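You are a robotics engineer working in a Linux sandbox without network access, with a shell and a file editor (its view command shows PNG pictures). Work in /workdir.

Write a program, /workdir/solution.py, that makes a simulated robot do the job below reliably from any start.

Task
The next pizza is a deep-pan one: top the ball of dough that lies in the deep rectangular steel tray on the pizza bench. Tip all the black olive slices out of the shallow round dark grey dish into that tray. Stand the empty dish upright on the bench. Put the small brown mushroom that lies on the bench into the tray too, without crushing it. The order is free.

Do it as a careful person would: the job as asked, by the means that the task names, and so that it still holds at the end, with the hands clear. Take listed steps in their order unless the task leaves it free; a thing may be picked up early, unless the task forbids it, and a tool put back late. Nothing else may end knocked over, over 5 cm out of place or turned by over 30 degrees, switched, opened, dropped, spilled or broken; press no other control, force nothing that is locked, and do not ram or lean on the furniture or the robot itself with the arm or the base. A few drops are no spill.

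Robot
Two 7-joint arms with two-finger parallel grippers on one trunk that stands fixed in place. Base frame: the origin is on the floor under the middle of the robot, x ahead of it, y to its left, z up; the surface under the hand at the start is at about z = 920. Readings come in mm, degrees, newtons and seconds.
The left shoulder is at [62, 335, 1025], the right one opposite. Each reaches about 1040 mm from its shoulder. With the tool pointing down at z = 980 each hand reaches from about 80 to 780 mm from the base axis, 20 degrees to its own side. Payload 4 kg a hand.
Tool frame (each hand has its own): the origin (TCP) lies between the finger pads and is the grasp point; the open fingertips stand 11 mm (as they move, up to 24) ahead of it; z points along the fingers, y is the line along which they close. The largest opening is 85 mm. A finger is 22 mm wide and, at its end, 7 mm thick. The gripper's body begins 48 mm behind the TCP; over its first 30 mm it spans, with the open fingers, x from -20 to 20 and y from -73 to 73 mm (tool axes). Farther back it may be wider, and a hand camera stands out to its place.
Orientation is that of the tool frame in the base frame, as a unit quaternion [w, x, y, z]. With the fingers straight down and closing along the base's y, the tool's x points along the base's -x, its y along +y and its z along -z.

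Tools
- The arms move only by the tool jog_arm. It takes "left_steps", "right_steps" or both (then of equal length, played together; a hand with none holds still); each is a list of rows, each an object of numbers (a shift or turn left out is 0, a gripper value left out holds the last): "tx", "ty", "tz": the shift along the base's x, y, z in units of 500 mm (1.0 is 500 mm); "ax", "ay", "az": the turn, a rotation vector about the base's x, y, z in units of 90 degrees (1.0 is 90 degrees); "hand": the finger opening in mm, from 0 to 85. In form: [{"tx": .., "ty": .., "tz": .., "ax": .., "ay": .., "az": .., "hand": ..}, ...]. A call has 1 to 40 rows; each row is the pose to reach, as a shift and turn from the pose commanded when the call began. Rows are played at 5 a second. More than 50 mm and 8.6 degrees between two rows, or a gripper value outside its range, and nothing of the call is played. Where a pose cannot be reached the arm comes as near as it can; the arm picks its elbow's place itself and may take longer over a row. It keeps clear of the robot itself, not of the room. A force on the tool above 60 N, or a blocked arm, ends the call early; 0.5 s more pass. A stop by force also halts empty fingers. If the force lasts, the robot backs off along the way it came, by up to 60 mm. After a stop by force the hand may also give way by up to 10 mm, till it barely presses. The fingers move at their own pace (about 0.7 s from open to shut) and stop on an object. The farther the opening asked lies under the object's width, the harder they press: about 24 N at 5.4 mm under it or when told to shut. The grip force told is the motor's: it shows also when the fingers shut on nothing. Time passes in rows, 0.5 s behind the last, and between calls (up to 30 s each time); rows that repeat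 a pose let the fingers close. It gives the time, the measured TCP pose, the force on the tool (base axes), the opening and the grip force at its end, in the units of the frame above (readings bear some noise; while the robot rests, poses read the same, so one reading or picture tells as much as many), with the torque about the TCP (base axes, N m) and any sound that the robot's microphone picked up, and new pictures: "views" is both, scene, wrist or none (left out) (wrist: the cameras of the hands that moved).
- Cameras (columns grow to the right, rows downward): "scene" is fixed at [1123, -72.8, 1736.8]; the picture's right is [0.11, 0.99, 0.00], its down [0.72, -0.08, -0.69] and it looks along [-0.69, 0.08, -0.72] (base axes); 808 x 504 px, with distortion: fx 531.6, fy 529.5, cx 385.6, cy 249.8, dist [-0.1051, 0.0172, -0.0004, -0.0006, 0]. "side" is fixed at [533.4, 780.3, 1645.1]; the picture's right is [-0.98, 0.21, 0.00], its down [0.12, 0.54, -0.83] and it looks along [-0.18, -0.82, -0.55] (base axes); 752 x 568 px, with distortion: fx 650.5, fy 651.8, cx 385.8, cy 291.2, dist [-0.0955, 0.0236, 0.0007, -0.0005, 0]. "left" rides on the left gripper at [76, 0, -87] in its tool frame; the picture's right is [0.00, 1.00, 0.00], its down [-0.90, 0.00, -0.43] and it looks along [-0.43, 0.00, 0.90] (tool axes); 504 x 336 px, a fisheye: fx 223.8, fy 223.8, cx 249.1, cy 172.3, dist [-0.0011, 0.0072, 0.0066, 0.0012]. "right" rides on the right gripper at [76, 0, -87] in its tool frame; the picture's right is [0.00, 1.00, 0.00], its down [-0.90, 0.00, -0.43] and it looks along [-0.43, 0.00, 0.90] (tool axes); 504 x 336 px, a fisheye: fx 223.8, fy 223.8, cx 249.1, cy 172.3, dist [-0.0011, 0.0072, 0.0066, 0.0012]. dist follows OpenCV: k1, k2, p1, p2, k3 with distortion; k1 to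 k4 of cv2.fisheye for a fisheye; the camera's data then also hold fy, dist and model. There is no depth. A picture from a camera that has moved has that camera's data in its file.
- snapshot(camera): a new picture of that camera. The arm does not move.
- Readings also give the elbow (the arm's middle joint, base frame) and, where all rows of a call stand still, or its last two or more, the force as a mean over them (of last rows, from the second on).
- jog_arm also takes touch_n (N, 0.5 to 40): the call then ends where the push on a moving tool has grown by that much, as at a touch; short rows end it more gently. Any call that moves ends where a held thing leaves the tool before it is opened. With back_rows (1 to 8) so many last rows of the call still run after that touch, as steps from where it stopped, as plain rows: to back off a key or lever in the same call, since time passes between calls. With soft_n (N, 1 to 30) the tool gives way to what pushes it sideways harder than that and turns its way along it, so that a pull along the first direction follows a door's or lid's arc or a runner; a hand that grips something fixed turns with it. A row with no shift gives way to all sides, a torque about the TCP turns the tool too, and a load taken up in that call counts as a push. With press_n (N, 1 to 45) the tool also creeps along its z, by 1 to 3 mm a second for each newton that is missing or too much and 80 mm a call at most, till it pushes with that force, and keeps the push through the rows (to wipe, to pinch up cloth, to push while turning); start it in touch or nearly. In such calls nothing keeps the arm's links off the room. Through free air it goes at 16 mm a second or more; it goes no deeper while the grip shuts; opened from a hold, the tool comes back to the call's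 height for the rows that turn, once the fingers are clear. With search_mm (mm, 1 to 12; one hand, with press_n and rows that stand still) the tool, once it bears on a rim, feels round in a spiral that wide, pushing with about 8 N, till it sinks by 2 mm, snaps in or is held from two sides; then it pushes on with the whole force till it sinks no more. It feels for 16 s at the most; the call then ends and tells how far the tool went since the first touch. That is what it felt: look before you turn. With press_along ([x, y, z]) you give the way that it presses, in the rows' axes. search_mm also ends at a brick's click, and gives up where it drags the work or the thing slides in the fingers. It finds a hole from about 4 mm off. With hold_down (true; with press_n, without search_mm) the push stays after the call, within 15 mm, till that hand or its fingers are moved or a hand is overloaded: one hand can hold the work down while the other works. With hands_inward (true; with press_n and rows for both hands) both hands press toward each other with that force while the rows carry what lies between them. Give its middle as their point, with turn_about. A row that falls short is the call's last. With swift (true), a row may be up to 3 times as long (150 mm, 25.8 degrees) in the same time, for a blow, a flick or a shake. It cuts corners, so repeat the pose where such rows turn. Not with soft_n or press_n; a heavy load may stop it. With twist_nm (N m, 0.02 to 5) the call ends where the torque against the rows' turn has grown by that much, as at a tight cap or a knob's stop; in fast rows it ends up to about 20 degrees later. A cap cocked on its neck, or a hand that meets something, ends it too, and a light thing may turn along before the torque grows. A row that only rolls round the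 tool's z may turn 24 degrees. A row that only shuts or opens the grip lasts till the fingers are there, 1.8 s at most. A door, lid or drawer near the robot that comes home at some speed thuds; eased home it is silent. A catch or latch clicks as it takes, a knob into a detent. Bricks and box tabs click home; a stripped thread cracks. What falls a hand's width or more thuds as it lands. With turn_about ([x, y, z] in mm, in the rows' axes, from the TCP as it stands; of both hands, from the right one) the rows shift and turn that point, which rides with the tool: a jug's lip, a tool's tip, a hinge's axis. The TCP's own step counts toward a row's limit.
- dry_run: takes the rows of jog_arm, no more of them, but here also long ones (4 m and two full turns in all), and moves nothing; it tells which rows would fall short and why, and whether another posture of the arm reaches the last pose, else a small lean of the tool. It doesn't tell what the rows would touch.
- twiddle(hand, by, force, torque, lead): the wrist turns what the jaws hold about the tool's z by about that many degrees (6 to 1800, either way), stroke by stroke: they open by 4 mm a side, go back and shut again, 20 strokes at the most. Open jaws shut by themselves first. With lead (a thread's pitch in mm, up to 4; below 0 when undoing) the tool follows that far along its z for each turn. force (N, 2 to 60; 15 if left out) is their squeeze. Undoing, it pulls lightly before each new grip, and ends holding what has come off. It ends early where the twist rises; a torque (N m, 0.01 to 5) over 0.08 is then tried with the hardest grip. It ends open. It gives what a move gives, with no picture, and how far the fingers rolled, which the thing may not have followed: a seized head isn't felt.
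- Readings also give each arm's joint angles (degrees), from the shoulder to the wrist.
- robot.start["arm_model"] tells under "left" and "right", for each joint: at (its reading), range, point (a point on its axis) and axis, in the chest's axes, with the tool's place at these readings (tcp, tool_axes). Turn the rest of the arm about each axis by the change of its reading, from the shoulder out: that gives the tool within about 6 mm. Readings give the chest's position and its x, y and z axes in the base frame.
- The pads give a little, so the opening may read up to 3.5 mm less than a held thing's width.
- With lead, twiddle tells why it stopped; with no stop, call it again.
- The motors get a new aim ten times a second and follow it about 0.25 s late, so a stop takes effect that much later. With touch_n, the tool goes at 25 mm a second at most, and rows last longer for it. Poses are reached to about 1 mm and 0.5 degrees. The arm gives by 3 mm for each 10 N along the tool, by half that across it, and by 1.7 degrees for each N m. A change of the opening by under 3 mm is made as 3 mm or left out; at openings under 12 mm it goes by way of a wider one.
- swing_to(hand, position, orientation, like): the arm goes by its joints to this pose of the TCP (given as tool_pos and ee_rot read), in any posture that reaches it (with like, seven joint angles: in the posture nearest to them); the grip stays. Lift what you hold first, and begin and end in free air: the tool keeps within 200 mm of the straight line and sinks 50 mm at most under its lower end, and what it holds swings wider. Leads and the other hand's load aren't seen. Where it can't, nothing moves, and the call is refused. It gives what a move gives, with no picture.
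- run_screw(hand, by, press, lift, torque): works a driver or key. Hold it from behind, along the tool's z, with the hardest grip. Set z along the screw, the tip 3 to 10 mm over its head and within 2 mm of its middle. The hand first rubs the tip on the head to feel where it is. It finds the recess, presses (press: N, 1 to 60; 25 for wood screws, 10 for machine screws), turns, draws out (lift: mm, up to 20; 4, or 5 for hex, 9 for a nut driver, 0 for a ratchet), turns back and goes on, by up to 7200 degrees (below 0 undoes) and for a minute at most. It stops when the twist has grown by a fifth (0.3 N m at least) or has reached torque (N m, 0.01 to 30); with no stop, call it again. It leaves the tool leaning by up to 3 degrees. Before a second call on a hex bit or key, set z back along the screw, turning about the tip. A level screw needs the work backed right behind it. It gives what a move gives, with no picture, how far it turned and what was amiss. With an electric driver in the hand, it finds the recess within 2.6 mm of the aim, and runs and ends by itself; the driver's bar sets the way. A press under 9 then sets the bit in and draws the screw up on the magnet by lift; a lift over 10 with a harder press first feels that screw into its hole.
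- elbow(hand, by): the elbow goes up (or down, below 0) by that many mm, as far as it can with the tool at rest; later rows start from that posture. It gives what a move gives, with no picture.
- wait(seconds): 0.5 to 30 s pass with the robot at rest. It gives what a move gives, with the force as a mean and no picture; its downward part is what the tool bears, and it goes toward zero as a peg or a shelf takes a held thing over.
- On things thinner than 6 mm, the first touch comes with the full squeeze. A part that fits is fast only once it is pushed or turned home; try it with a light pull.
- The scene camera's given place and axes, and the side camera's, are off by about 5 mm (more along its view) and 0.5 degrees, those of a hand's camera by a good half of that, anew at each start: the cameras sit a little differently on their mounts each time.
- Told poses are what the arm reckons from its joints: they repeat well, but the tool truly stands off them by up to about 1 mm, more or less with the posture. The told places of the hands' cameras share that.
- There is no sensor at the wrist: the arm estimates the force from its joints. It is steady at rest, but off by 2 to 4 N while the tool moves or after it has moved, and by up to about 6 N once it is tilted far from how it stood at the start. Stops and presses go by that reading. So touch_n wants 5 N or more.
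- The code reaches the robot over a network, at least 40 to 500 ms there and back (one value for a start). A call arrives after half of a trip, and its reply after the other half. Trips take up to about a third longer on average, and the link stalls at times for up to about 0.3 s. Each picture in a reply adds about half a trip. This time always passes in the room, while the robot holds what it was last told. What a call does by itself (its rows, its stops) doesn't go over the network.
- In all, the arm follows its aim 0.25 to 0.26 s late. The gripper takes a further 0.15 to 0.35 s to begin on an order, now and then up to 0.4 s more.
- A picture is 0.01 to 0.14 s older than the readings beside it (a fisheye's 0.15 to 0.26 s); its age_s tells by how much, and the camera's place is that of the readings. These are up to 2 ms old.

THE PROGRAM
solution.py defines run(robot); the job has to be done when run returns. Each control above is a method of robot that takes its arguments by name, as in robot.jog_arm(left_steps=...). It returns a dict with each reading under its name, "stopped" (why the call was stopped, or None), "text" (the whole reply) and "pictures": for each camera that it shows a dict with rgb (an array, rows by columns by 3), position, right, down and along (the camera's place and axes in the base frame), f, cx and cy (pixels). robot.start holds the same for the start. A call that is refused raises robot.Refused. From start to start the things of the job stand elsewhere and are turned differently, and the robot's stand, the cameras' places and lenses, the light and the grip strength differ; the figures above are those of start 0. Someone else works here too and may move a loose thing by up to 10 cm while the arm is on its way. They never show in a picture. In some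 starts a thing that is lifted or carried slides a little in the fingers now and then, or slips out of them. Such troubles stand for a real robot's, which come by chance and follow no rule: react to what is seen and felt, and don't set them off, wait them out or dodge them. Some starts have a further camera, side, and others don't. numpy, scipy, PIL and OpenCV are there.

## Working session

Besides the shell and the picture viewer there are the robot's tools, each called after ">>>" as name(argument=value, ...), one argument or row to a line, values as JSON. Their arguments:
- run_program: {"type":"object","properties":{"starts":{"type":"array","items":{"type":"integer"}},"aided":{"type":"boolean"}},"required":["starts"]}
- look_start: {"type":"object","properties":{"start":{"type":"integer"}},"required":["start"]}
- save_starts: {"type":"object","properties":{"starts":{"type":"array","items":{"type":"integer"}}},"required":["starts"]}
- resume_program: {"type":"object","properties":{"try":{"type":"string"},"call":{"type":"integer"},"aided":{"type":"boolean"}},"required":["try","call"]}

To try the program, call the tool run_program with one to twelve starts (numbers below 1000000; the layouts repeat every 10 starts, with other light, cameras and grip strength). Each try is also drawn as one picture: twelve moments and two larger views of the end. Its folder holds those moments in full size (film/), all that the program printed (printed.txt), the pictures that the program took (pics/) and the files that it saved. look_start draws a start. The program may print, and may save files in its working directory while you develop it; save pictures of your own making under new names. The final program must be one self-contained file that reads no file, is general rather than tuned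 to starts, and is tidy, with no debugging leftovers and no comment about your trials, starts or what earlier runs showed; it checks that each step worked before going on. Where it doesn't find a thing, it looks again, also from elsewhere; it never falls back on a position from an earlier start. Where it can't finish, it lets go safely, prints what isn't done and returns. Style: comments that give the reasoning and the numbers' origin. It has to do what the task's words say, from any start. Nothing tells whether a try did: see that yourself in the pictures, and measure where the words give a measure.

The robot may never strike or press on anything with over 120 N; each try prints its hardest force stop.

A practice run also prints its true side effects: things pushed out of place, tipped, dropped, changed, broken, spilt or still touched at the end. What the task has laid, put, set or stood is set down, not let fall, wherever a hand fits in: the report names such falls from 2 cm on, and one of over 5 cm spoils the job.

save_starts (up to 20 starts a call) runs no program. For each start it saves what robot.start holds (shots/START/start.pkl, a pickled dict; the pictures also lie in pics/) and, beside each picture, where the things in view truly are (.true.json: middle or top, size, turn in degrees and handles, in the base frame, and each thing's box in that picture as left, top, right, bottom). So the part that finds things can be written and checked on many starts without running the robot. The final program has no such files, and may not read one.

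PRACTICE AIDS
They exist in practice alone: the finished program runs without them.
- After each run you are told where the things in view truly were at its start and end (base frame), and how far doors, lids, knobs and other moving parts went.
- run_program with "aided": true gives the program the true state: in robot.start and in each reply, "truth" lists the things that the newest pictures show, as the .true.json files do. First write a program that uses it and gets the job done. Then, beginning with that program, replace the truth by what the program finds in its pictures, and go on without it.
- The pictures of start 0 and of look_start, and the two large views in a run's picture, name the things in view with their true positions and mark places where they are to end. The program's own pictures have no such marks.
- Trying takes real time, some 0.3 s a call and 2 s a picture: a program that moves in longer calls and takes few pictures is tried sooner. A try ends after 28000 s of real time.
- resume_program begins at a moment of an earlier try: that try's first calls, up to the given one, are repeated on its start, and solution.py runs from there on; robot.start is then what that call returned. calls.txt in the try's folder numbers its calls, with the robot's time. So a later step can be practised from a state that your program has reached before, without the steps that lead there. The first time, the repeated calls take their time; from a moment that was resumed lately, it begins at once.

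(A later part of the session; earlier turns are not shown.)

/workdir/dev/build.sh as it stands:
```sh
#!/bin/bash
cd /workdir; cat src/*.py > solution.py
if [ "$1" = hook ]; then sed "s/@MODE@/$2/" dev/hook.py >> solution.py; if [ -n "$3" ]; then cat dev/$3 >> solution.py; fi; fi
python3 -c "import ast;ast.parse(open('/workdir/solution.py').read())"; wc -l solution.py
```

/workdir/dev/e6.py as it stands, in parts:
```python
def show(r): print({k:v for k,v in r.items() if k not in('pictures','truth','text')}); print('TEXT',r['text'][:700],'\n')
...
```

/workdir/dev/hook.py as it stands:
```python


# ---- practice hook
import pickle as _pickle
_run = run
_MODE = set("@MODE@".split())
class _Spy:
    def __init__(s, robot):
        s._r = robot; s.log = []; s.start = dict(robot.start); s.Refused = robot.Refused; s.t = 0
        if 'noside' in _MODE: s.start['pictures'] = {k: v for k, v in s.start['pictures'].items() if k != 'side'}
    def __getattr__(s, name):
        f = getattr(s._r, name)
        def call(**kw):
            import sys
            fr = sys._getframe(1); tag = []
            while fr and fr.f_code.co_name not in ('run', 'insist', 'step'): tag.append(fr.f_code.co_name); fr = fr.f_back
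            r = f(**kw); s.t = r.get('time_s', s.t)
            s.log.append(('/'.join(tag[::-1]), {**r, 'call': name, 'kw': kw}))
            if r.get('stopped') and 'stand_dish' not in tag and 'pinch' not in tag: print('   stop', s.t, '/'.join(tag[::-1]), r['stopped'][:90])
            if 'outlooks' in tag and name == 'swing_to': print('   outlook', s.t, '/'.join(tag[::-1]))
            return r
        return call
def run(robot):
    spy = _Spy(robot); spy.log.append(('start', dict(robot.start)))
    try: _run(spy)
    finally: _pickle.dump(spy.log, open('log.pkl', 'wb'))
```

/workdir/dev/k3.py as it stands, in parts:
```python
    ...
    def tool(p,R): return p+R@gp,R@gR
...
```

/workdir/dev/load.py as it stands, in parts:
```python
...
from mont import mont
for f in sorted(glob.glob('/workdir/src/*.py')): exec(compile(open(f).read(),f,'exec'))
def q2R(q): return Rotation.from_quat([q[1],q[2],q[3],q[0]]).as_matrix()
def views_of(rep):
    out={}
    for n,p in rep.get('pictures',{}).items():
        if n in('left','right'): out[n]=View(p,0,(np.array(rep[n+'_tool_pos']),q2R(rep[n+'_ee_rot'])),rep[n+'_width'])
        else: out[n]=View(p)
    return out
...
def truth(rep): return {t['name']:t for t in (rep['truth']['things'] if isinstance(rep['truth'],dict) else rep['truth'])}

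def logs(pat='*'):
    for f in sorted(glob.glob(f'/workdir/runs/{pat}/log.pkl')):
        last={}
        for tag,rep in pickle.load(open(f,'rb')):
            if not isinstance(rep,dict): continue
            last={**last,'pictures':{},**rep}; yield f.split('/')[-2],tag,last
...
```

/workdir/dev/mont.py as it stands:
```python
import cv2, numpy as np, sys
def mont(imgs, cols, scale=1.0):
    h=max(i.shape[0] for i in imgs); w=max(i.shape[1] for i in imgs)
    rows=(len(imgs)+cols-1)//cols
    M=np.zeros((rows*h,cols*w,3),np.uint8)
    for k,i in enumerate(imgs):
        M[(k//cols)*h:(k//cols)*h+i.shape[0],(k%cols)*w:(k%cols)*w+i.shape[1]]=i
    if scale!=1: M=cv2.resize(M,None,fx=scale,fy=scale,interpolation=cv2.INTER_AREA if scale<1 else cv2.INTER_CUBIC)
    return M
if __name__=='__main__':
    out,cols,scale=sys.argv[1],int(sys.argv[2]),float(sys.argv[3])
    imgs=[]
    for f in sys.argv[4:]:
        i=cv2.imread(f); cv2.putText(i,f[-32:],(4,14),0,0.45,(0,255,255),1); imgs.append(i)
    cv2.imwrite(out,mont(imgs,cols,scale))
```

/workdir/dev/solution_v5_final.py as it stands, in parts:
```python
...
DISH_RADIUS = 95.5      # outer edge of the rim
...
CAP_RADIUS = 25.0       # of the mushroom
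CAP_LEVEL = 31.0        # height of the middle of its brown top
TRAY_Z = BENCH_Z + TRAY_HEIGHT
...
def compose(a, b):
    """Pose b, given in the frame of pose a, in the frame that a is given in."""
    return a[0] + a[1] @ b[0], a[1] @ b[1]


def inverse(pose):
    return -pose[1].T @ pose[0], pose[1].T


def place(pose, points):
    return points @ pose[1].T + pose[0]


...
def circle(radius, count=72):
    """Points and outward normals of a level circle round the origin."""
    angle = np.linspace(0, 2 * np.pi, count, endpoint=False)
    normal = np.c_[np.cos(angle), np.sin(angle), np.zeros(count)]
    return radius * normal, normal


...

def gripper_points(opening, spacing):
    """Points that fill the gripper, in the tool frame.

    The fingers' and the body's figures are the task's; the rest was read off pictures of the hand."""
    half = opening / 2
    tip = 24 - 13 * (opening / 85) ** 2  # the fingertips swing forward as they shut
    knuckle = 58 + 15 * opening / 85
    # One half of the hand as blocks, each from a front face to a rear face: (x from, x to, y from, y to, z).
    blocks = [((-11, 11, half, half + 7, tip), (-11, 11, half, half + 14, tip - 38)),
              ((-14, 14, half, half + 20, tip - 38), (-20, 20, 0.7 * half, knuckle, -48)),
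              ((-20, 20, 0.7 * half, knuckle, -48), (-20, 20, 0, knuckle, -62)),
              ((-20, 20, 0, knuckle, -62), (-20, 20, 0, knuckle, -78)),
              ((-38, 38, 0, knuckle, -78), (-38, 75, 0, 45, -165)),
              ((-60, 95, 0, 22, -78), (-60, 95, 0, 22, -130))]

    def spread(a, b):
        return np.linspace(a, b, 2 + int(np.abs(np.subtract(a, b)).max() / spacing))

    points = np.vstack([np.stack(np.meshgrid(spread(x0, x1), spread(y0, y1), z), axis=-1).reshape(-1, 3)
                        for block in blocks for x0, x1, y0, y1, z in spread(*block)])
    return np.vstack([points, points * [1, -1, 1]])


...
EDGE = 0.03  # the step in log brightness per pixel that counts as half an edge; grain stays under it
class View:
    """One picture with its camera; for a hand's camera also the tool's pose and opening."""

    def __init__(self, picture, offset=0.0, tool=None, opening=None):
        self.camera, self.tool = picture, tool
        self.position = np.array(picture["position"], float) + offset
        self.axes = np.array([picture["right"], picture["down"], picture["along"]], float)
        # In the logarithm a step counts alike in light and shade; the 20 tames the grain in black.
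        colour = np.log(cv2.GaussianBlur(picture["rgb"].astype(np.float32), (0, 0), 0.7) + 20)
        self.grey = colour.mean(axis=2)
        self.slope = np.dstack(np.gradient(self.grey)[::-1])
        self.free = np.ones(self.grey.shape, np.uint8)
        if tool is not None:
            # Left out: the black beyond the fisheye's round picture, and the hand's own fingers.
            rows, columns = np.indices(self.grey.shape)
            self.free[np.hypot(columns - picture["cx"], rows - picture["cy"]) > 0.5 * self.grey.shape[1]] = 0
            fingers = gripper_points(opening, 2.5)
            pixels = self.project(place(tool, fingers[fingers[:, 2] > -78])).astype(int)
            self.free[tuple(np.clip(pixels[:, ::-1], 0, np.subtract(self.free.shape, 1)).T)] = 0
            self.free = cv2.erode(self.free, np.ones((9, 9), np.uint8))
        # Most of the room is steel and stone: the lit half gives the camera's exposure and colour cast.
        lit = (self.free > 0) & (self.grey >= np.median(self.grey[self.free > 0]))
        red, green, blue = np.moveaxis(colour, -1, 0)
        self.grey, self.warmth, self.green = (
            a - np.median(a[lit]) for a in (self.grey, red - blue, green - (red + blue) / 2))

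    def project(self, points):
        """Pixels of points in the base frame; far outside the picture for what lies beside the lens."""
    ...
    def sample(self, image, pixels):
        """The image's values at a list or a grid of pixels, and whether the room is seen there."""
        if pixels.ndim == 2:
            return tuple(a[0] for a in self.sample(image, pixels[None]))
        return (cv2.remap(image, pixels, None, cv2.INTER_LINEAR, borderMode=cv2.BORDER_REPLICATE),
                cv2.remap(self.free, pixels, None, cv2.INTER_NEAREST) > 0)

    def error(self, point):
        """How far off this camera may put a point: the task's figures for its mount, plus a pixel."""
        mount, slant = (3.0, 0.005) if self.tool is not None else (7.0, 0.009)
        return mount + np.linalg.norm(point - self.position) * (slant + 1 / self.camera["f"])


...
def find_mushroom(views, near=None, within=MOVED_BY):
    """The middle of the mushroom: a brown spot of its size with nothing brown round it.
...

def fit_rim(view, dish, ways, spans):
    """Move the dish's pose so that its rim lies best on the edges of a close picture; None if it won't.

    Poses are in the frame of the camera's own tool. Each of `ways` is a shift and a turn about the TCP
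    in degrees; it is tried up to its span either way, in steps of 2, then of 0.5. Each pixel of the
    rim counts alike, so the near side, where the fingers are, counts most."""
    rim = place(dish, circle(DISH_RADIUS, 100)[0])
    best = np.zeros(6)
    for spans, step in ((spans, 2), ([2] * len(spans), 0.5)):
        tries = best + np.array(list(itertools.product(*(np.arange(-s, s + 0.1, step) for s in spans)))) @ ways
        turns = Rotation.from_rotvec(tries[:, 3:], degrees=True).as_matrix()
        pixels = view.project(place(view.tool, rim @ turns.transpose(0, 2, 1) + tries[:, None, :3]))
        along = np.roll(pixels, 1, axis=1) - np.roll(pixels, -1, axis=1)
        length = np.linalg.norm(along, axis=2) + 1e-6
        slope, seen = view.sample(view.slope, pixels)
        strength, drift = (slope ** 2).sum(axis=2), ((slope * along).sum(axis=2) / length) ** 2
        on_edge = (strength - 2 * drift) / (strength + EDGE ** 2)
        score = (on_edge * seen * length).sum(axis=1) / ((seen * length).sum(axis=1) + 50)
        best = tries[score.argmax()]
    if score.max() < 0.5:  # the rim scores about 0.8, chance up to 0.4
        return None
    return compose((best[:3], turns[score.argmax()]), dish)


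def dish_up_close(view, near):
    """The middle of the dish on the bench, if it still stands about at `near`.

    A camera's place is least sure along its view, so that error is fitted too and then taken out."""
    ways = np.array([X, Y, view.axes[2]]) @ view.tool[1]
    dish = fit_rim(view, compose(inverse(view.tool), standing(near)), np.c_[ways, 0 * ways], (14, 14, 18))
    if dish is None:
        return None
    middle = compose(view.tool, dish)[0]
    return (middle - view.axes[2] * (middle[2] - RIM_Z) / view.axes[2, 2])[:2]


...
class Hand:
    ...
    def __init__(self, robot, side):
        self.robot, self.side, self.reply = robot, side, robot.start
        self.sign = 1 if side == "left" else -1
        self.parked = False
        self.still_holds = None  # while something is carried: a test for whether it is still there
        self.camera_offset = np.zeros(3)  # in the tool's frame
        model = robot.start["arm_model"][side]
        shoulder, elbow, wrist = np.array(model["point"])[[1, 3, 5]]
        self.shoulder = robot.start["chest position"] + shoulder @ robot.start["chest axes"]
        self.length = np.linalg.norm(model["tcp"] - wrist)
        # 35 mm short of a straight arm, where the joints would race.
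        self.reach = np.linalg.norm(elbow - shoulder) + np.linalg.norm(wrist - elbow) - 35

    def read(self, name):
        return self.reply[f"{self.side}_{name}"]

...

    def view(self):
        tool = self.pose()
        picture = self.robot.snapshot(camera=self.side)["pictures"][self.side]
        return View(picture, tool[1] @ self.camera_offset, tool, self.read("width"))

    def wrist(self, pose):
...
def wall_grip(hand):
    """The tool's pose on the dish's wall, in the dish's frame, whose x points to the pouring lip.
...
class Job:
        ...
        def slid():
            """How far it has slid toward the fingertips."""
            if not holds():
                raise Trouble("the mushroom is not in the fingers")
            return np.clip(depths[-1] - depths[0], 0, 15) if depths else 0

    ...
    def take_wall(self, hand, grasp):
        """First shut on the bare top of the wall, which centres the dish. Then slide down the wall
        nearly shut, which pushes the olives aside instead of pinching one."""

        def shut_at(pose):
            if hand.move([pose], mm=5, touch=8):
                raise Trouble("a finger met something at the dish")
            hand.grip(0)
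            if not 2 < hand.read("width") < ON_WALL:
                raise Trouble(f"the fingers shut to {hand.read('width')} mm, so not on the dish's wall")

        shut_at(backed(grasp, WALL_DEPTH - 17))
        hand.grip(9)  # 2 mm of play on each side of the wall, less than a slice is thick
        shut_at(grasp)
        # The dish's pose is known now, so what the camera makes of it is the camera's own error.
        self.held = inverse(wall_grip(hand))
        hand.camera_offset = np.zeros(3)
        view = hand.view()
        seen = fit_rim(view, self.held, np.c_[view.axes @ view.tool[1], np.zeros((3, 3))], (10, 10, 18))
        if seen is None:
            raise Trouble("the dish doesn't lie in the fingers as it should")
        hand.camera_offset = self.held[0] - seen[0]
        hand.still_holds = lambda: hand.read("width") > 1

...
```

View /workdir/v/a.png

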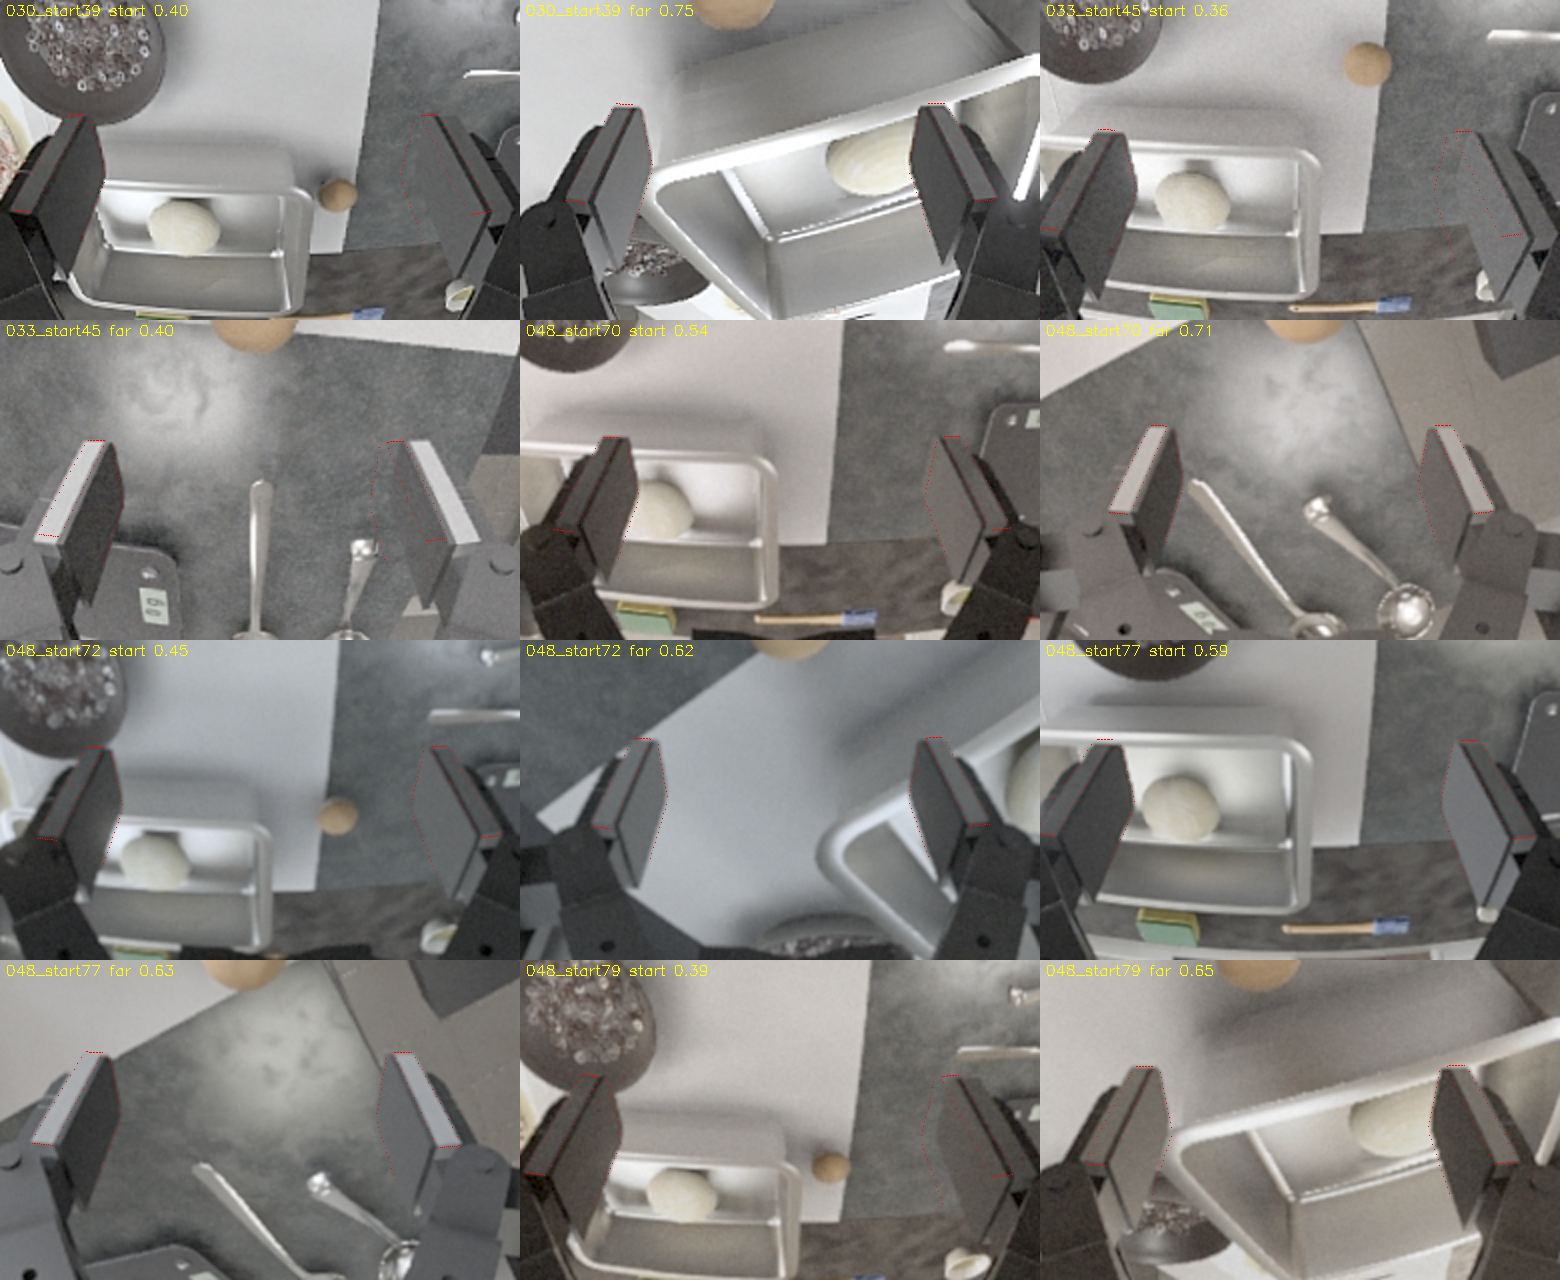

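```bash
cd /workdir; python3 - <<'E'
import re
def sub(f,a,b,n=1):
    s=open(f).read(); assert s.count(a)==n,(f,a,s.count(a)); open(f,'w').write(s.replace(a,b))
import glob
def which(a):
    fs=[f for f in glob.glob('src/*.py') if a in open(f).read()]; assert len(fs)==1,(a,fs); return fs[0]
def rep(a,b,n=1): sub(which(a),a,b,n)
rep('''def gripper_points(opening, spacing):
    """Points that fill the gripper, in the tool frame.

    The fingers' and the body's figures are the task's; the rest was read off pictures of the hand."""
    half = opening / 2
    tip = 24 - 13 * (opening / 85) ** 2  # the fingertips swing forward as they shut
''','''def fingertip(opening):
    """How far the fingertips stand ahead of the TCP; they swing forward as they shut."""
    return 24 - 13 * (opening / 85) ** 2


def pad_outline(opening):
    """Loops round each pad's inner face and round its side that faces the camera, in the tool frame."""
    half, tip = opening / 2, fingertip(opening) - 2  # the edge that shows lies 2 mm short of the very tip
    loops = []
    for a, b in (((11, half), (-11, half)), ((11, half + 1.5), (11, half + 7))):
        corners = np.array([(*a, tip), (*b, tip), (*b, tip - 36), (*a, tip - 36)])
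        loops.append(np.linspace(corners, np.roll(corners, -1, axis=0), 12, endpoint=False, axis=1).reshape(-1, 3))
    return np.vstack([loops, np.multiply(loops, [1, -1, 1])])


def gripper_points(opening, spacing):
    """Points that fill the gripper, in the tool frame.

    The fingers' and the body's figures are the task's; the rest was read off pictures of the hand."""
    half, tip = opening / 2, fingertip(opening)
''')
rep('''            # Left out: the black beyond the fisheye's round picture, and the hand's own fingers.
            rows, columns = np.indices(self.grey.shape)
            self.free[np.hypot(columns - picture["cx"], rows - picture["cy"]) > 0.5 * self.grey.shape[1]] = 0
            fingers''','''            # Left out: the black beyond the fisheye's round picture, and the hand's own fingers.
            rows, columns = np.indices(self.grey.shape)
            self.free[np.hypot(columns - picture["cx"], rows - picture["cy"]) > 0.5 * self.grey.shape[1]] = 0
        if opening is not None:
            fingers''')
s=open(which('def fit_rim')).read()
i=s.index('def fit_rim'); j=s.index('def dish_up_close')
s=s[:i]+'''def fit_outline(view, loops, pose, ways, spans):
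    """Move a thing's pose so that its outline lies best on the edges of a close picture; None if it won't.

    Poses are in the frame of the camera's own tool. Each of `ways` is a shift and a turn about the TCP
    in degrees; it is tried up to its span either way, in steps of 2, then of 0.5. Each pixel of the
    outline counts alike, so what is near the camera counts most."""
    points = place(pose, loops).reshape(-1, 3)
    best = np.zeros(6)
    for spans, step in ((spans, 2), ([2] * len(spans), 0.5)):
        tries = best + np.array(list(itertools.product(*(np.arange(-s, s + 0.1, step) for s in spans)))) @ ways
        turns = Rotation.from_rotvec(tries[:, 3:], degrees=True).as_matrix()
        pixels = view.project(place(view.tool, points @ turns.transpose(0, 2, 1) + tries[:, None, :3]))
        by_loop = pixels.reshape(len(tries), len(loops), -1, 2)
        along = (np.roll(by_loop, 1, axis=2) - np.roll(by_loop, -1, axis=2)).reshape(pixels.shape)
        length = np.linalg.norm(along, axis=2) + 1e-6
        slope, seen = view.sample(view.slope, pixels)
        strength, drift = (slope ** 2).sum(axis=2), ((slope * along).sum(axis=2) / length) ** 2
        on_edge = (strength - 2 * drift) / (strength + EDGE ** 2)
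        score = (on_edge * seen * length).sum(axis=1) / ((seen * length).sum(axis=1) + 50)
        best = tries[score.argmax()]
    global LAST; LAST=score.max()
    if score.max() < 0.5:  # the true outline scores 0.6 to 0.8, chance up to 0.4
        return None
    return compose((best[:3], turns[score.argmax()]), pose)


def fit_rim(view, dish, ways, spans):
    return fit_outline(view, circle(DISH_RADIUS, 100)[0][None], dish, ways, spans)


def camera_error(picture, tool, opening):
    """How far a hand's camera sits off its told place, from where it sees the pads; 0 if they don't show.

    Its place is least sure along its view, so that is searched twice as far as across it."""
    view = View(picture, tool=tool)
    ways = view.axes @ tool[1] * [[0.5], [0.5], [1]]
    pads = fit_outline(view, pad_outline(opening), (np.zeros(3), np.eye(3)), np.c_[ways, 0 * ways], (18, 18, 18))
    return np.zeros(3) if pads is None else -pads[0]


'''+s[j:]
open(which('def fit_rim'),'w').write(s)
E
cd dev; cat > t58.py <<'E'
from load import *
import time
items=pickle.load(open('items.pkl','rb'))
seen=set(); R=[]
def cal(rep,side):
    return camera_error(rep['pictures'][side],(np.array(rep[side+'_tool_pos']),q2R(rep[side+'_ee_rot'])),rep[side+'_width']),LAST
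for c in items:
    if 't' not in c: continue
    n=int(c['d'].split('start')[1])
    if n in seen or c['d'][:3] in('044','043'): continue
    seen.add(n)
    side=list(c['last']['pictures'])[0]
    v=views_of(c['last'])[side]
    t0=time.time(); o,s=cal(c['last'],side); dt=time.time()-t0
    os_,ss=cal(c['start'],side); _,sr=cal(c['start'],'right')
    def err(off):
        w=View(v.camera,v.tool[1]@off,v.tool,c['last'][side+'_width'])
        m=find_mushroom([w],c['t'][:2],40)
        return (v.tool[1].T@np.r_[c['t'][:2]-m,0])[:2] if m is not None else np.full(2,np.nan)
    e0,e1,e2=err(np.zeros(3)),err(o),err(os_)
    R.append(np.r_[e0,e1,e2,o,os_])
    print(c['d'],np.round(o,1),round(s,2),np.round(os_,1),round(ss,2),round(sr,2),np.round(e0,1),np.round(e1,1),np.round(e2,1))
R=np.array(R); print(dt,np.round(np.nanmean(R,0),2),np.round(np.nanstd(R,0),2),sep='\n')
E
time python3 t58.py
```

```text
Traceback (most recent call last):
  File "/workdir/dev/t58.py", line 14, in <module>
    t0=time.time(); o,s=cal(c['last'],side); dt=time.time()-t0
                        ~~~^^^^^^^^^^^^^^^^
  File "/workdir/dev/t58.py", line 6, in cal
    return camera_error(rep['pictures'][side],(np.array(rep[side+'_tool_pos']),q2R(rep[side+'_ee_rot'])),rep[side+'_width']),LAST
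                                                                                                                             ^^^^
NameError: name 'LAST' is not defined

real	0m1.709s
user	0m1.295s
sys	0m0.529s
```

```bash
cd /workdir/dev; sed -i 's/^import time/import time,load/; s/,LAST$/,load.LAST/' t58.py; time python3 t58.py | sed 's/np.float[0-9]*//g'
```

```text
030_start30 [ 2.6 -0.3 -6.5] 0.77 [ 1.7 -1.  -4.2] 0.72 0.73 [-1.9  0.1] [-0.3 -0.1] [-1.   0.8]
030_start31 [-0.4  0.7  1.5] 0.75 [-0.9 -0.   2.4] 0.7 0.63 [0.2 1.1] [-0.2  0.5] [-0.4  1.6]
030_start32 [ 1.5 -1.5 -6. ] 0.76 [ 1.  -2.5 -4.5] 0.68 0.76 [-3.2 -0.7] [-1.3  1.3] [-1.6  2.3]
030_start33 [-1.5 -3.   1.5] 0.69 [-1.5 -3.   0.9] 0.64 0.7 [-2.2 -1.9] [-1.3  1. ] [-0.9  0.7]
030_start34 [ 0.2 -1.  -2.1] 0.78 [-0.2  0.3 -1.2] 0.68 0.77 [-1.2 -0.8] [-0.3  0.7] [-0.4 -0.9]
030_start35 [ 3.5  1.  -2.2] 0.74 [ 4.   0.5 -1.4] 0.65 0.68 [0.9 0.7] [-1.2 -0.6] [-2.  0.]
030_start36 [ 0.5 -0.3  1.3] 0.75 [0.7 0.3 2.6] 0.64 0.69 [1.8 0.7] [0.3 0.8] [-0.7  0.6]
030_start37 [-2.6  0.8  2.1] 0.76 [-3.8  1.2  2.6] 0.66 0.75 [-1.3  3.1] [0.2 2.1] [0.4 1.8]
030_start38 [ 2.8  1.  -4.2] 0.77 [ 2.4  0.5 -3.3] 0.71 0.73 [-0.2  1.1] [-0.5  0.1] [-0.4  0.4]
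030_start39 [-2.8 -0.5  6.4] 0.76 [-4.8 -0.3  7.1] 0.69 0.72 [-0.6 -0.2] [-0.8  0.2] [1.3 0. ]
032_start10 [-1.3  0.7  1. ] 0.75 [-1.1  0.5  2.8] 0.68 0.74 [-1.6  1.4] [-1.   0.8] [-2.1  0.7]
032_start12 [-3.1 -0.8 -0.4] 0.7 [-2.5  0.3  0.5] 0.61 0.72 [-4.4 -0.3] [-1.   0.2] [-1.9 -0.9]
032_start20 [ 0.5  2.8 -7.5] 0.74 [-0.1  3.3 -5.6] 0.69 0.68 [-4.9  3. ] [-0.7  0.4] [-1.3  0.1]
032_start5 [ 2.2 -1.5 -0.6] 0.72 [ 2.3 -0.2  1.1] 0.68 0.79 [ 1.3 -0.6] [-0.3  0.7] [-1.5 -0.7]
033_start40 [-1.4  1.7 -1.2] 0.72 [-1.1  1.7 -0.5] 0.62 0.7 [-3.1  2.3] [-1.1  0.3] [-1.3  0.1]
033_start41 [-1.  -0.2 -4.9] 0.79 [-1.  -0.3 -4.3] 0.63 0.67 [-5.  -0.2] [-1.1 -0.1] [-1.1 -0.1]
033_start42 [ 1.5  4.  -0.9] 0.77 [0.  3.7 0.6] 0.69 0.72 [1.3 4. ] [ 0.3 -0.5] [1.  0.3]
033_start43 [-0.4 -0.5  0.9] 0.7 [-0.2  0.3  1. ] 0.64 0.73 [-0.6  0.3] [-0.9  0.7] [-1.3  0. ]
033_start44 [ 1.5 -2.  -6. ] 0.7 [ 1.9 -2.5 -4.6] 0.73 0.71 [-2.7 -1.4] [-1.   0.3] [-2.3  1. ]
033_start45 [-3.8 -0.  11.5] 0.77 [-3.8  0.7 13.1] 0.69 0.66 [4.1 1.3] [0.5 1.1] [-0.5  0.2]
033_start46 [-0.5  0.5 -4.7] 0.75 [-1.6  1.  -3. ] 0.64 0.7 [-4.8  0.1] [-0.9 -0.2] [-0.5 -1. ]
033_start47 [-4.6 -2.   6.1] 0.71 [-4.5 -2.   7.8] 0.63 0.78 [-0.7 -1.9] [0.  0.6] [-0.3  0.5]
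033_start48 [-3.5  0.   1.6] 0.77 [-4.   0.5  2.5] 0.67 0.71 [-3.5 -0.3] [-0.9 -0.5] [-0.9 -1. ]
033_start49 [ 2.6 -0.7 -3.7] 0.73 [ 3.3 -1.  -3.4] 0.67 0.75 [-1.4 -0.6] [-2.4 -0. ] [-2.7  0.1]
042_start50 [-0.8 -1.5 -4.8] 0.77 [-1.2 -0.7 -2.8] 0.73 0.75 [-4.3 -1.5] [-0.8  0.1] [-1.7 -0.6]
042_start51 [-1.8 -1.5  1.4] 0.75 [-2.6 -1.2  2.6] 0.65 0.68 [-1.3 -1.2] [-0.2  0.5] [-0.4 -0. ]
042_start52 [-0.3 -1.2 -2.3] 0.75 [-1.1 -1.5 -1.1] 0.69 0.68 [-2.4 -2.4] [-0.3 -1.2] [-0.4 -0.9]
042_start53 [ 4.6  0.2 -6.1] 0.7 [ 3.3 -0.5 -4. ] 0.63 0.67 [-0.1  0.2] [-0.9  0. ] [-0.8  0.5]
042_start54 [-0.4  1.5  0.9] 0.73 [-0.6  1.   1.9] 0.7 0.76 [-0.7  1.7] [-1.   0.3] [-1.2  0.5]
042_start55 [0.2 0.8 0.7] 0.7 [-0.4  0.2  2. ] 0.61 0.72 [0.1 1. ] [-0.5  0.2] [-1.   0.9]
042_start56 [-0.   3.  -0.6] 0.74 [0.5 2.3 0.8] 0.62 0.68 [-0.3  2.9] [-0.1 -0.2] [-1.   0.9]
042_start57 [ 2.6  1.  -3.7] 0.73 [ 1.3  1.5 -3.3] 0.64 0.74 [-0.3  1.3] [-0.7  0.3] [-0.3 -0.1]
042_start58 [ 3.8 -3.7 -1. ] 0.77 [ 3.8 -3.5 -0.4] 0.68 0.71 [ 2.2 -3.6] [-0.7  0.3] [-1.3 -0.1]
042_start59 [ 1.7 -0.3 -3.1] 0.71 [ 2.2 -0.3 -1.7] 0.74 0.8 [-1.3 -0.4] [-1.5  0. ] [-2.7 -0.1]
045_start21 [-0.4  0.7  1.5] 0.72 [-1.7  0.8  2.5] 0.68 0.65 [-0.1  1.4] [-0.7  0.3] [-0.2  0.5]
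045_start22 [4.3 1.2 3.7] 0.76 [2.6 1.2 5.7] 0.71 0.75 [5.7 1.3] [-0.3  0.3] [0.3 0.1]
045_start23 [ 2.4  0.5 -2.7] 0.78 [ 2.   0.5 -0.7] 0.72 0.77 [-0.8  0.5] [-1.7  0.1] [-2.2 -0. ]
045_start24 [ 1.7  3.  -4.7] 0.76 [ 0.4  3.  -3.1] 0.68 0.65 [-1.   3.3] [0.  0.6] [0.3 0.4]
045_start25 [-1.5 -0.5  1.5] 0.74 [-2.6 -1.   2.6] 0.68 0.73 [-1.6 -0. ] [-0.5  0.2] [-0.6  0.5]
045_start26 [ 3.3  1.3 -4.5] 0.74 [ 2.8  1.2 -3.1] 0.63 0.67 [-1.1  1.2] [-1.1  0.1] [-1.9 -0.1]
045_start29 [-4.2 -1.5  0.8] 0.73 [-3.1 -1.   1.3] 0.73 0.72 [-4.9 -1.3] [-1.   0.2] [-2.5 -0. ]
046_start11 [ 2.   0.2 -2.9] 0.74 [ 1.3  0.2 -1. ] 0.62 0.73 [0.2 1.1] [-0.   0.8] [-0.2  0.5]
046_start13 [ 3.9  0.5 -6.4] 0.73 [ 2.8  0.5 -4.2] 0.65 0.71 [1.  0.8] [0.3 0.2] [0.3 0.2]
046_start14 [ 2.3  0.5 -9.4] 0.76 [ 2.1 -0.  -8.4] 0.77 0.76 [-3.8 -0.8] [-0.6 -1.5] [-1.2 -0.8]
046_start15 [-2.2 -4.   1.2] 0.73 [-3.5 -4.7  2.8] 0.74 0.66 [-2.1 -3.9] [-0.5  0.2] [-0.3  0.7]
046_start16 [ 0.8  1.2 -4.6] 0.73 [-0.3  1.5 -2.9] 0.7 0.66 [-3.2  0.8] [-0.7  0.1] [-0.9 -0.2]
046_start17 [-0.9 -1.5  2.9] 0.69 [-0.4 -1.2  4.3] 0.72 0.76 [ 0.6 -0.9] [-0.3  0.5] [-1.7  0.6]
046_start18 [ 1.5  2.3 -3.7] 0.75 [ 1.8  1.5 -1.9] 0.69 0.66 [-0.9  3.7] [0.2 1.3] [-1.4  2.3]
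046_start19 [-0.2 -1.  -1.2] 0.68 [-1.1 -0.5  1.1] 0.72 0.73 [-2.7 -1.3] [-1.7 -0.1] [-2.2 -0.6]
048_start70 [ 2.4 -0.5 -3.3] 0.75 [ 2.4 -0.2 -2.2] 0.69 0.74 [ 0.  -0.6] [-0.3 -0.1] [-1.3 -0.3]
048_start71 [-2.2 -1.   3.4] 0.76 [-2.8 -0.5  4.2] 0.63 0.68 [-2.2 -0.5] [-1.9  0.9] [-1.3  0.4]
048_start72 [-0.5 -2.  -1.9] 0.69 [-2.5 -2.5 -0.6] 0.63 0.76 [-2.  -1.7] [-0.6  0.5] [1.1 0.7]
048_start73 [-1.5  2.2  1.5] 0.75 [-2.2  2.2  2.3] 0.62 0.7 [-1.1  2. ] [-0.7  0.1] [-0.4  0.1]
048_start74 [ 4.1  0.7 -6.3] 0.74 [ 2.8 -0.  -3.6] 0.67 0.74 [-1.7 -0.2] [-1.9 -0.8] [-2.3  0.4]
048_start75 [-3.1 -0.5  2.4] 0.72 [-4.6 -0.5  3.3] 0.66 0.71 [-2.  0.] [-0.5  0.2] [1.  0.4]
048_start76 [ 0.4  4.2 -3.7] 0.72 [-0.7  4.2 -2.6] 0.6 0.71 [-4.3  4.7] [-2.3  0.3] [-2.3  0.3]
048_start77 [-6.2  3.8  4.8] 0.7 [-6.2  3.3  4.8] 0.71 0.76 [-4.2  3.8] [-1.1  0. ] [-1.4  0.9]
048_start78 [ 0.4 -3.  -4.3] 0.79 [ 0.2 -2.  -3.2] 0.67 0.68 [-2.7 -2.6] [-0.4  0.4] [-0.6 -0.3]
048_start79 [-5.7  0.5  7.8] 0.71 [-5.2 -0.5  9.7] 0.73 0.72 [-6.9  1.1] [-3.3  0.7] [-5.  2.]
0.3295266628265381
[-1.42  0.34 -0.76  0.26 -1.03  0.27  0.05  0.08 -1.09 -0.41  0.08  0.17]
[2.23 1.8  0.7  0.56 1.08 0.73 2.53 1.76 4.02 2.51 1.71 3.91]
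real	1m2.958s
user	0m59.963s
sys	0m4.874s
```

```bash
cd /workdir/dev; cat > t59.py <<'E'
from load import *
R=[]
class H: pass
for pat in ['033_*','042_*','048_*']:
    cur={}
    for d,tag,rep in logs(pat):
        c=cur.setdefault(d,{})
        if tag=='start': c['start']=rep
        if tag=='move_dish/close_in/<lambda>/view' and 'held' not in c: c['last']=rep
        if tag=='move_dish/take_wall/view' and 'held' not in c: c['held']=rep
    for d,c in cur.items():
        if 'held' not in c or 'truth' not in c['start']: continue
        side=list(c['held']['pictures'])[0]; h=H(); h.sign=1 if side=='left' else -1
        pose=lambda rep:(np.array(rep[side+'_tool_pos']),q2R(rep[side+'_ee_rot']))
        o=camera_error(c['start']['pictures'][side],pose(c['start']),c['start'][side+'_width'])
        v=views_of(c['held'])[side]; held=inverse(wall_grip(h))
        seen=fit_rim(v,held,np.c_[v.axes@v.tool[1],np.zeros((3,3))],(10,10,18))
        od=held[0]-seen[0]
        t=np.array(truth(c['start'])['stoneware dish']['centre'])[:2]
        v=views_of(c['last'])[side]
        def err(off):
            w=View(v.camera,v.tool[1]@off,v.tool,c['last'][side+'_width']); m=dish_up_close(w,t)
            return (t-m)*[1,h.sign] if m is not None else np.full(2,np.nan)
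        r=np.r_[(od-o)*[1,h.sign,1],err(0*o),err(o)]; R.append(r); print(d,side,np.round(o,1),np.round(r[:3],1),np.round(r[3:5],1),np.round(r[5:],1))
R=np.array(R); print(np.round(np.nanmean(R,0),2),np.round(np.nanstd(R,0),2),sep='\n')
E
time python3 t59.py
```

```text
033_start40 right [-0.2  1.5  3.2] [ 3.2  4.  -6.2] [ 1.  -2.5] [-0.5 -2. ]
033_start41 right [1.2 0.7 2.2] [-3.2  2.2 -2.6] [ 3.  -1.5] [2.  0.5]
033_start42 left [0.  3.7 0.6] [-2.5  2.2 -3.4] [-2.  -1.5] [2.5 0. ]
033_start43 left [-0.2  0.3  1. ] [-0.9  0.8  0.1] [0.5 0.5] [1.  0.5]
033_start44 left [ 1.9 -2.5 -4.6] [-5.   6.  -5.2] [1.5 3. ] [-1.5  2. ]
033_start45 left [-3.8  0.7 13.1] [-2.7  0.7 -0.7] [-3.  -2.5] [-2.  1.]
033_start46 left [-1.6  1.  -3. ] [ 2.6  2.  -2.6] [0. 1.] [ 0. -2.]
033_start47 left [-4.5 -2.   7.8] [ 1.1  0.5 -0.6] [2.5 2.5] [0.5 0. ]
033_start48 right [-2.2 -0.5 -0.5] [ 3.3  3.  -2.9] [1. 2.] [1.  0.5]
033_start49 left [ 3.3 -1.  -3.4] [-1.3  1.5  1.6] [-0. -2.] [-2.5  0.5]
042_start45 left [-3.8  0.7 13.1] [-5.2  2.7 -3.6] [-2.  -3.5] [-1. -1.]
042_start50 right [ 4.6 -1.3 -3.9] [ 0.1  2.7 -3.8] [-1.  -2.5] [0.5 0.5]
042_start51 right [ 2.2  4.  -2.3] [-0.5  3.  -2.4] [ 5. -1.] [ 0.5 -1. ]
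042_start52 left [-1.1 -1.5 -1.1] [0.9 0.5 0.4] [2.  3.5] [0.5 1.5]
042_start53 left [ 3.3 -0.5 -4. ] [-1.6  0.5  0.4] [ 1.5 -5. ] [ 1.  -3.5]
042_start54 left [-0.6  1.   1.9] [-2.4  3.  -6.1] [-1.5  1. ] [ 1.  -0.5]
042_start55 left [-0.4  0.2  2. ] [ 2.   3.2 -2.9] [-2.5  2. ] [-0.5  0.5]
042_start56 left [0.5 2.3 0.8] [-3.2  2.2 -0.9] [-4. -1.] [-1.5 -0. ]
042_start57 left [ 1.3  1.5 -3.3] [ 1.5  2.  -1.5] [-0.5 -3. ] [ 1. -3.]
042_start58 right [-1.6  0.2  0.4] [0.5 1.7 0.8] [-1.5 -0.5] [-0.5 -0.5]
042_start59 left [ 2.2 -0.3 -1.7] [-2.   2.8 -2.1] [-1. -1.] [-1.   0.5]
048_start70 right [ 4.4  4.2 -2.9] [ 0.8  2.2 -2.4] [  7.  -10.5] [ 3.5 -7.5]
048_start71 right [-0.4  3.2  3.7] [-1.1  1.3 -1.7] [4.  0.5] [-0.5 -1. ]
048_start72 left [-2.5 -2.5 -0.6] [ 3.1  0.5 -1.8] [5.  2.5] [ 2. -1.]
048_start73 left [-2.2  2.2  2.3] [ 1.9 -0.7  3.1] [-2.5 -0.5] [ 0.  -1.5]
048_start74 left [ 2.8 -0.  -3.6] [-1.3  2.  -0.6] [-3.5 -1. ] [-3.5 -0. ]
048_start75 left [-4.6 -0.5  3.3] [ 1.1  1.5 -0.6] [1.  1.5] [ 0.5 -1.5]
048_start76 left [-0.7  4.2 -2.6] [0.5 1.3 0.8] [-5.   0.5] [ 0.  -0.5]
048_start77 left [-6.2  3.3  4.8] [ 2.9  1.7 -1.4] [-4.5  2. ] [-0.5 -1. ]
048_start78 right [-0.2  1.   0.5] [ 0.2  1.  -1.6] [2. 1.] [1. 1.]
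048_start79 left [-5.2 -0.5  9.7] [-0.   3.5 -3.3] [ 0.  -0.5] [-1.  0.]
[-0.23  1.99 -1.74  0.08 -0.53  0.06 -0.6 ]
[2.29 1.28 2.08 2.87 2.73 1.45 1.75]
real	0m24.083s
user	0m22.113s
sys	0m2.049s
```

```bash
cd /workdir; python3 - <<'E'
import glob
def which(a):
    fs=[f for f in glob.glob('src/*.py') if a in open(f).read()]; assert len(fs)==1,(a,fs); return fs[0]
def rep(a,b,n=1):
    f=which(a); s=open(f).read(); assert s.count(a)==n,(f,a,s.count(a)); open(f,'w').write(s.replace(a,b))
rep("    global LAST; LAST=score.max()\n","")
rep("CAP_LEVEL = 31.0 ","CAP_LEVEL = 29.5 ")
rep("""        self.camera_offset = np.zeros(3)  # in the tool's frame
""","""        # In the tool's frame. Without it a grasp can be 5 mm off, enough to tip the mushroom as the fingers shut.
        self.camera_offset = camera_error(self.picture(), self.pose(), self.read("width"))
""")
rep("""    def view(self):
        tool = self.pose()
        picture = self.robot.snapshot(camera=self.side)["pictures"][self.side]
        return View(picture, tool[1] @ self.camera_offset, tool, self.read("width"))
""","""    def picture(self):
        return self.robot.snapshot(camera=self.side)["pictures"][self.side]

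    def view(self):
        tool = self.pose()
        return View(self.picture(), tool[1] @ self.camera_offset, tool, self.read("width"))
""")
rep("""        # The dish's pose is known now, so what the camera makes of it is the camera's own error.
        self.held = inverse(wall_grip(hand))
        hand.camera_offset = np.zeros(3)
""","""        # The dish's pose is known now, so the camera is trimmed to it: later looks then show how it has slid.
        self.held = inverse(wall_grip(hand))
""")
rep("        hand.camera_offset = self.held[0] - seen[0]\n","        hand.camera_offset += self.held[0] - seen[0]\n")
rep('''"""One picture with its camera; for a hand's camera also the tool's pose and opening."""''','''"""One picture with its camera; for a hand's camera also the tool's pose and, to mask the fingers, its opening."""''')
E
dev/build.sh; diff solution.py dev/solution_v5_final.py; awk 'length>120' solution.py; dev/build.sh hook
```

```text
1095 solution.py
38c38
< CAP_LEVEL = 29.5        # height of the middle of its brown top
---
> CAP_LEVEL = 31.0        # height of the middle of its brown top
123,137d122
< def fingertip(opening):
<     """How far the fingertips stand ahead of the TCP; they swing forward as they shut."""
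<     return 24 - 13 * (opening / 85) ** 2
< 
< 
< def pad_outline(opening):
<     """Loops round each pad's inner face and round its side that faces the camera, in the tool frame."""
<     half, tip = opening / 2, fingertip(opening) - 2  # the edge that shows lies 2 mm short of the very tip
<     loops = []
<     for a, b in (((11, half), (-11, half)), ((11, half + 1.5), (11, half + 7))):
<         corners = np.array([(*a, tip), (*b, tip), (*b, tip - 36), (*a, tip - 36)])
<         loops.append(np.linspace(corners, np.roll(corners, -1, axis=0), 12, endpoint=False, axis=1).reshape(-1, 3))
<     return np.vstack([loops, np.multiply(loops, [1, -1, 1])])
< 
< 
142c127,128
<     half, tip = opening / 2, fingertip(opening)
---
>     half = opening / 2
>     tip = 24 - 13 * (opening / 85) ** 2  # the fingertips swing forward as they shut
190c176
<     """One picture with its camera; for a hand's camera also the tool's pose and, to mask the fingers, its opening."""
---
>     """One picture with its camera; for a hand's camera also the tool's pose and opening."""
205d190
<         if opening is not None:
395,396c380,381
< def fit_outline(view, loops, pose, ways, spans):
<     """Move a thing's pose so that its outline lies best on the edges of a close picture; None if it won't.
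---
> def fit_rim(view, dish, ways, spans):
>     """Move the dish's pose so that its rim lies best on the edges of a close picture; None if it won't.
400,401c385,386
<     outline counts alike, so what is near the camera counts most."""
<     points = place(pose, loops).reshape(-1, 3)
---
>     rim counts alike, so the near side, where the fingers are, counts most."""
>     rim = place(dish, circle(DISH_RADIUS, 100)[0])
406,408c391,392
<         pixels = view.project(place(view.tool, points @ turns.transpose(0, 2, 1) + tries[:, None, :3]))
<         by_loop = pixels.reshape(len(tries), len(loops), -1, 2)
<         along = (np.roll(by_loop, 1, axis=2) - np.roll(by_loop, -1, axis=2)).reshape(pixels.shape)
---
>         pixels = view.project(place(view.tool, rim @ turns.transpose(0, 2, 1) + tries[:, None, :3]))
>         along = np.roll(pixels, 1, axis=1) - np.roll(pixels, -1, axis=1)
415c399
<     if score.max() < 0.5:  # the true outline scores 0.6 to 0.8, chance up to 0.4
---
>     if score.max() < 0.5:  # the rim scores about 0.8, chance up to 0.4
417,431c401
<     return compose((best[:3], turns[score.argmax()]), pose)
< 
< 
< def fit_rim(view, dish, ways, spans):
<     return fit_outline(view, circle(DISH_RADIUS, 100)[0][None], dish, ways, spans)
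< 
< 
< def camera_error(picture, tool, opening):
<     """How far a hand's camera sits off its told place, from where it sees the pads; 0 if they don't show.
< 
<     Its place is least sure along its view, so that is searched twice as far as across it."""
<     view = View(picture, tool=tool)
<     ways = view.axes @ tool[1] * [[0.5], [0.5], [1]]
<     pads = fit_outline(view, pad_outline(opening), (np.zeros(3), np.eye(3)), np.c_[ways, 0 * ways], (18, 18, 18))
<     return np.zeros(3) if pads is None else -pads[0]
---
>     return compose((best[:3], turns[score.argmax()]), dish)
473,474c443
<         # In the tool's frame. Without it a grasp can be 5 mm off, enough to tip the mushroom as the fingers shut.
<         self.camera_offset = camera_error(self.picture(), self.pose(), self.read("width"))
---
>         self.camera_offset = np.zeros(3)  # in the tool's frame
488,490d456
<     def picture(self):
<         return self.robot.snapshot(camera=self.side)["pictures"][self.side]
< 
493c459,460
<         return View(self.picture(), tool[1] @ self.camera_offset, tool, self.read("width"))
---
>         picture = self.robot.snapshot(camera=self.side)["pictures"][self.side]
>         return View(picture, tool[1] @ self.camera_offset, tool, self.read("width"))
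970c937
<         # The dish's pose is known now, so the camera is trimmed to it: later looks then show how it has slid.
---
>         # The dish's pose is known now, so what the camera makes of it is the camera's own error.
971a939
>         hand.camera_offset = np.zeros(3)
976c944
<         hand.camera_offset += self.held[0] - seen[0]
---
>         hand.camera_offset = self.held[0] - seen[0]
1121 solution.py
```

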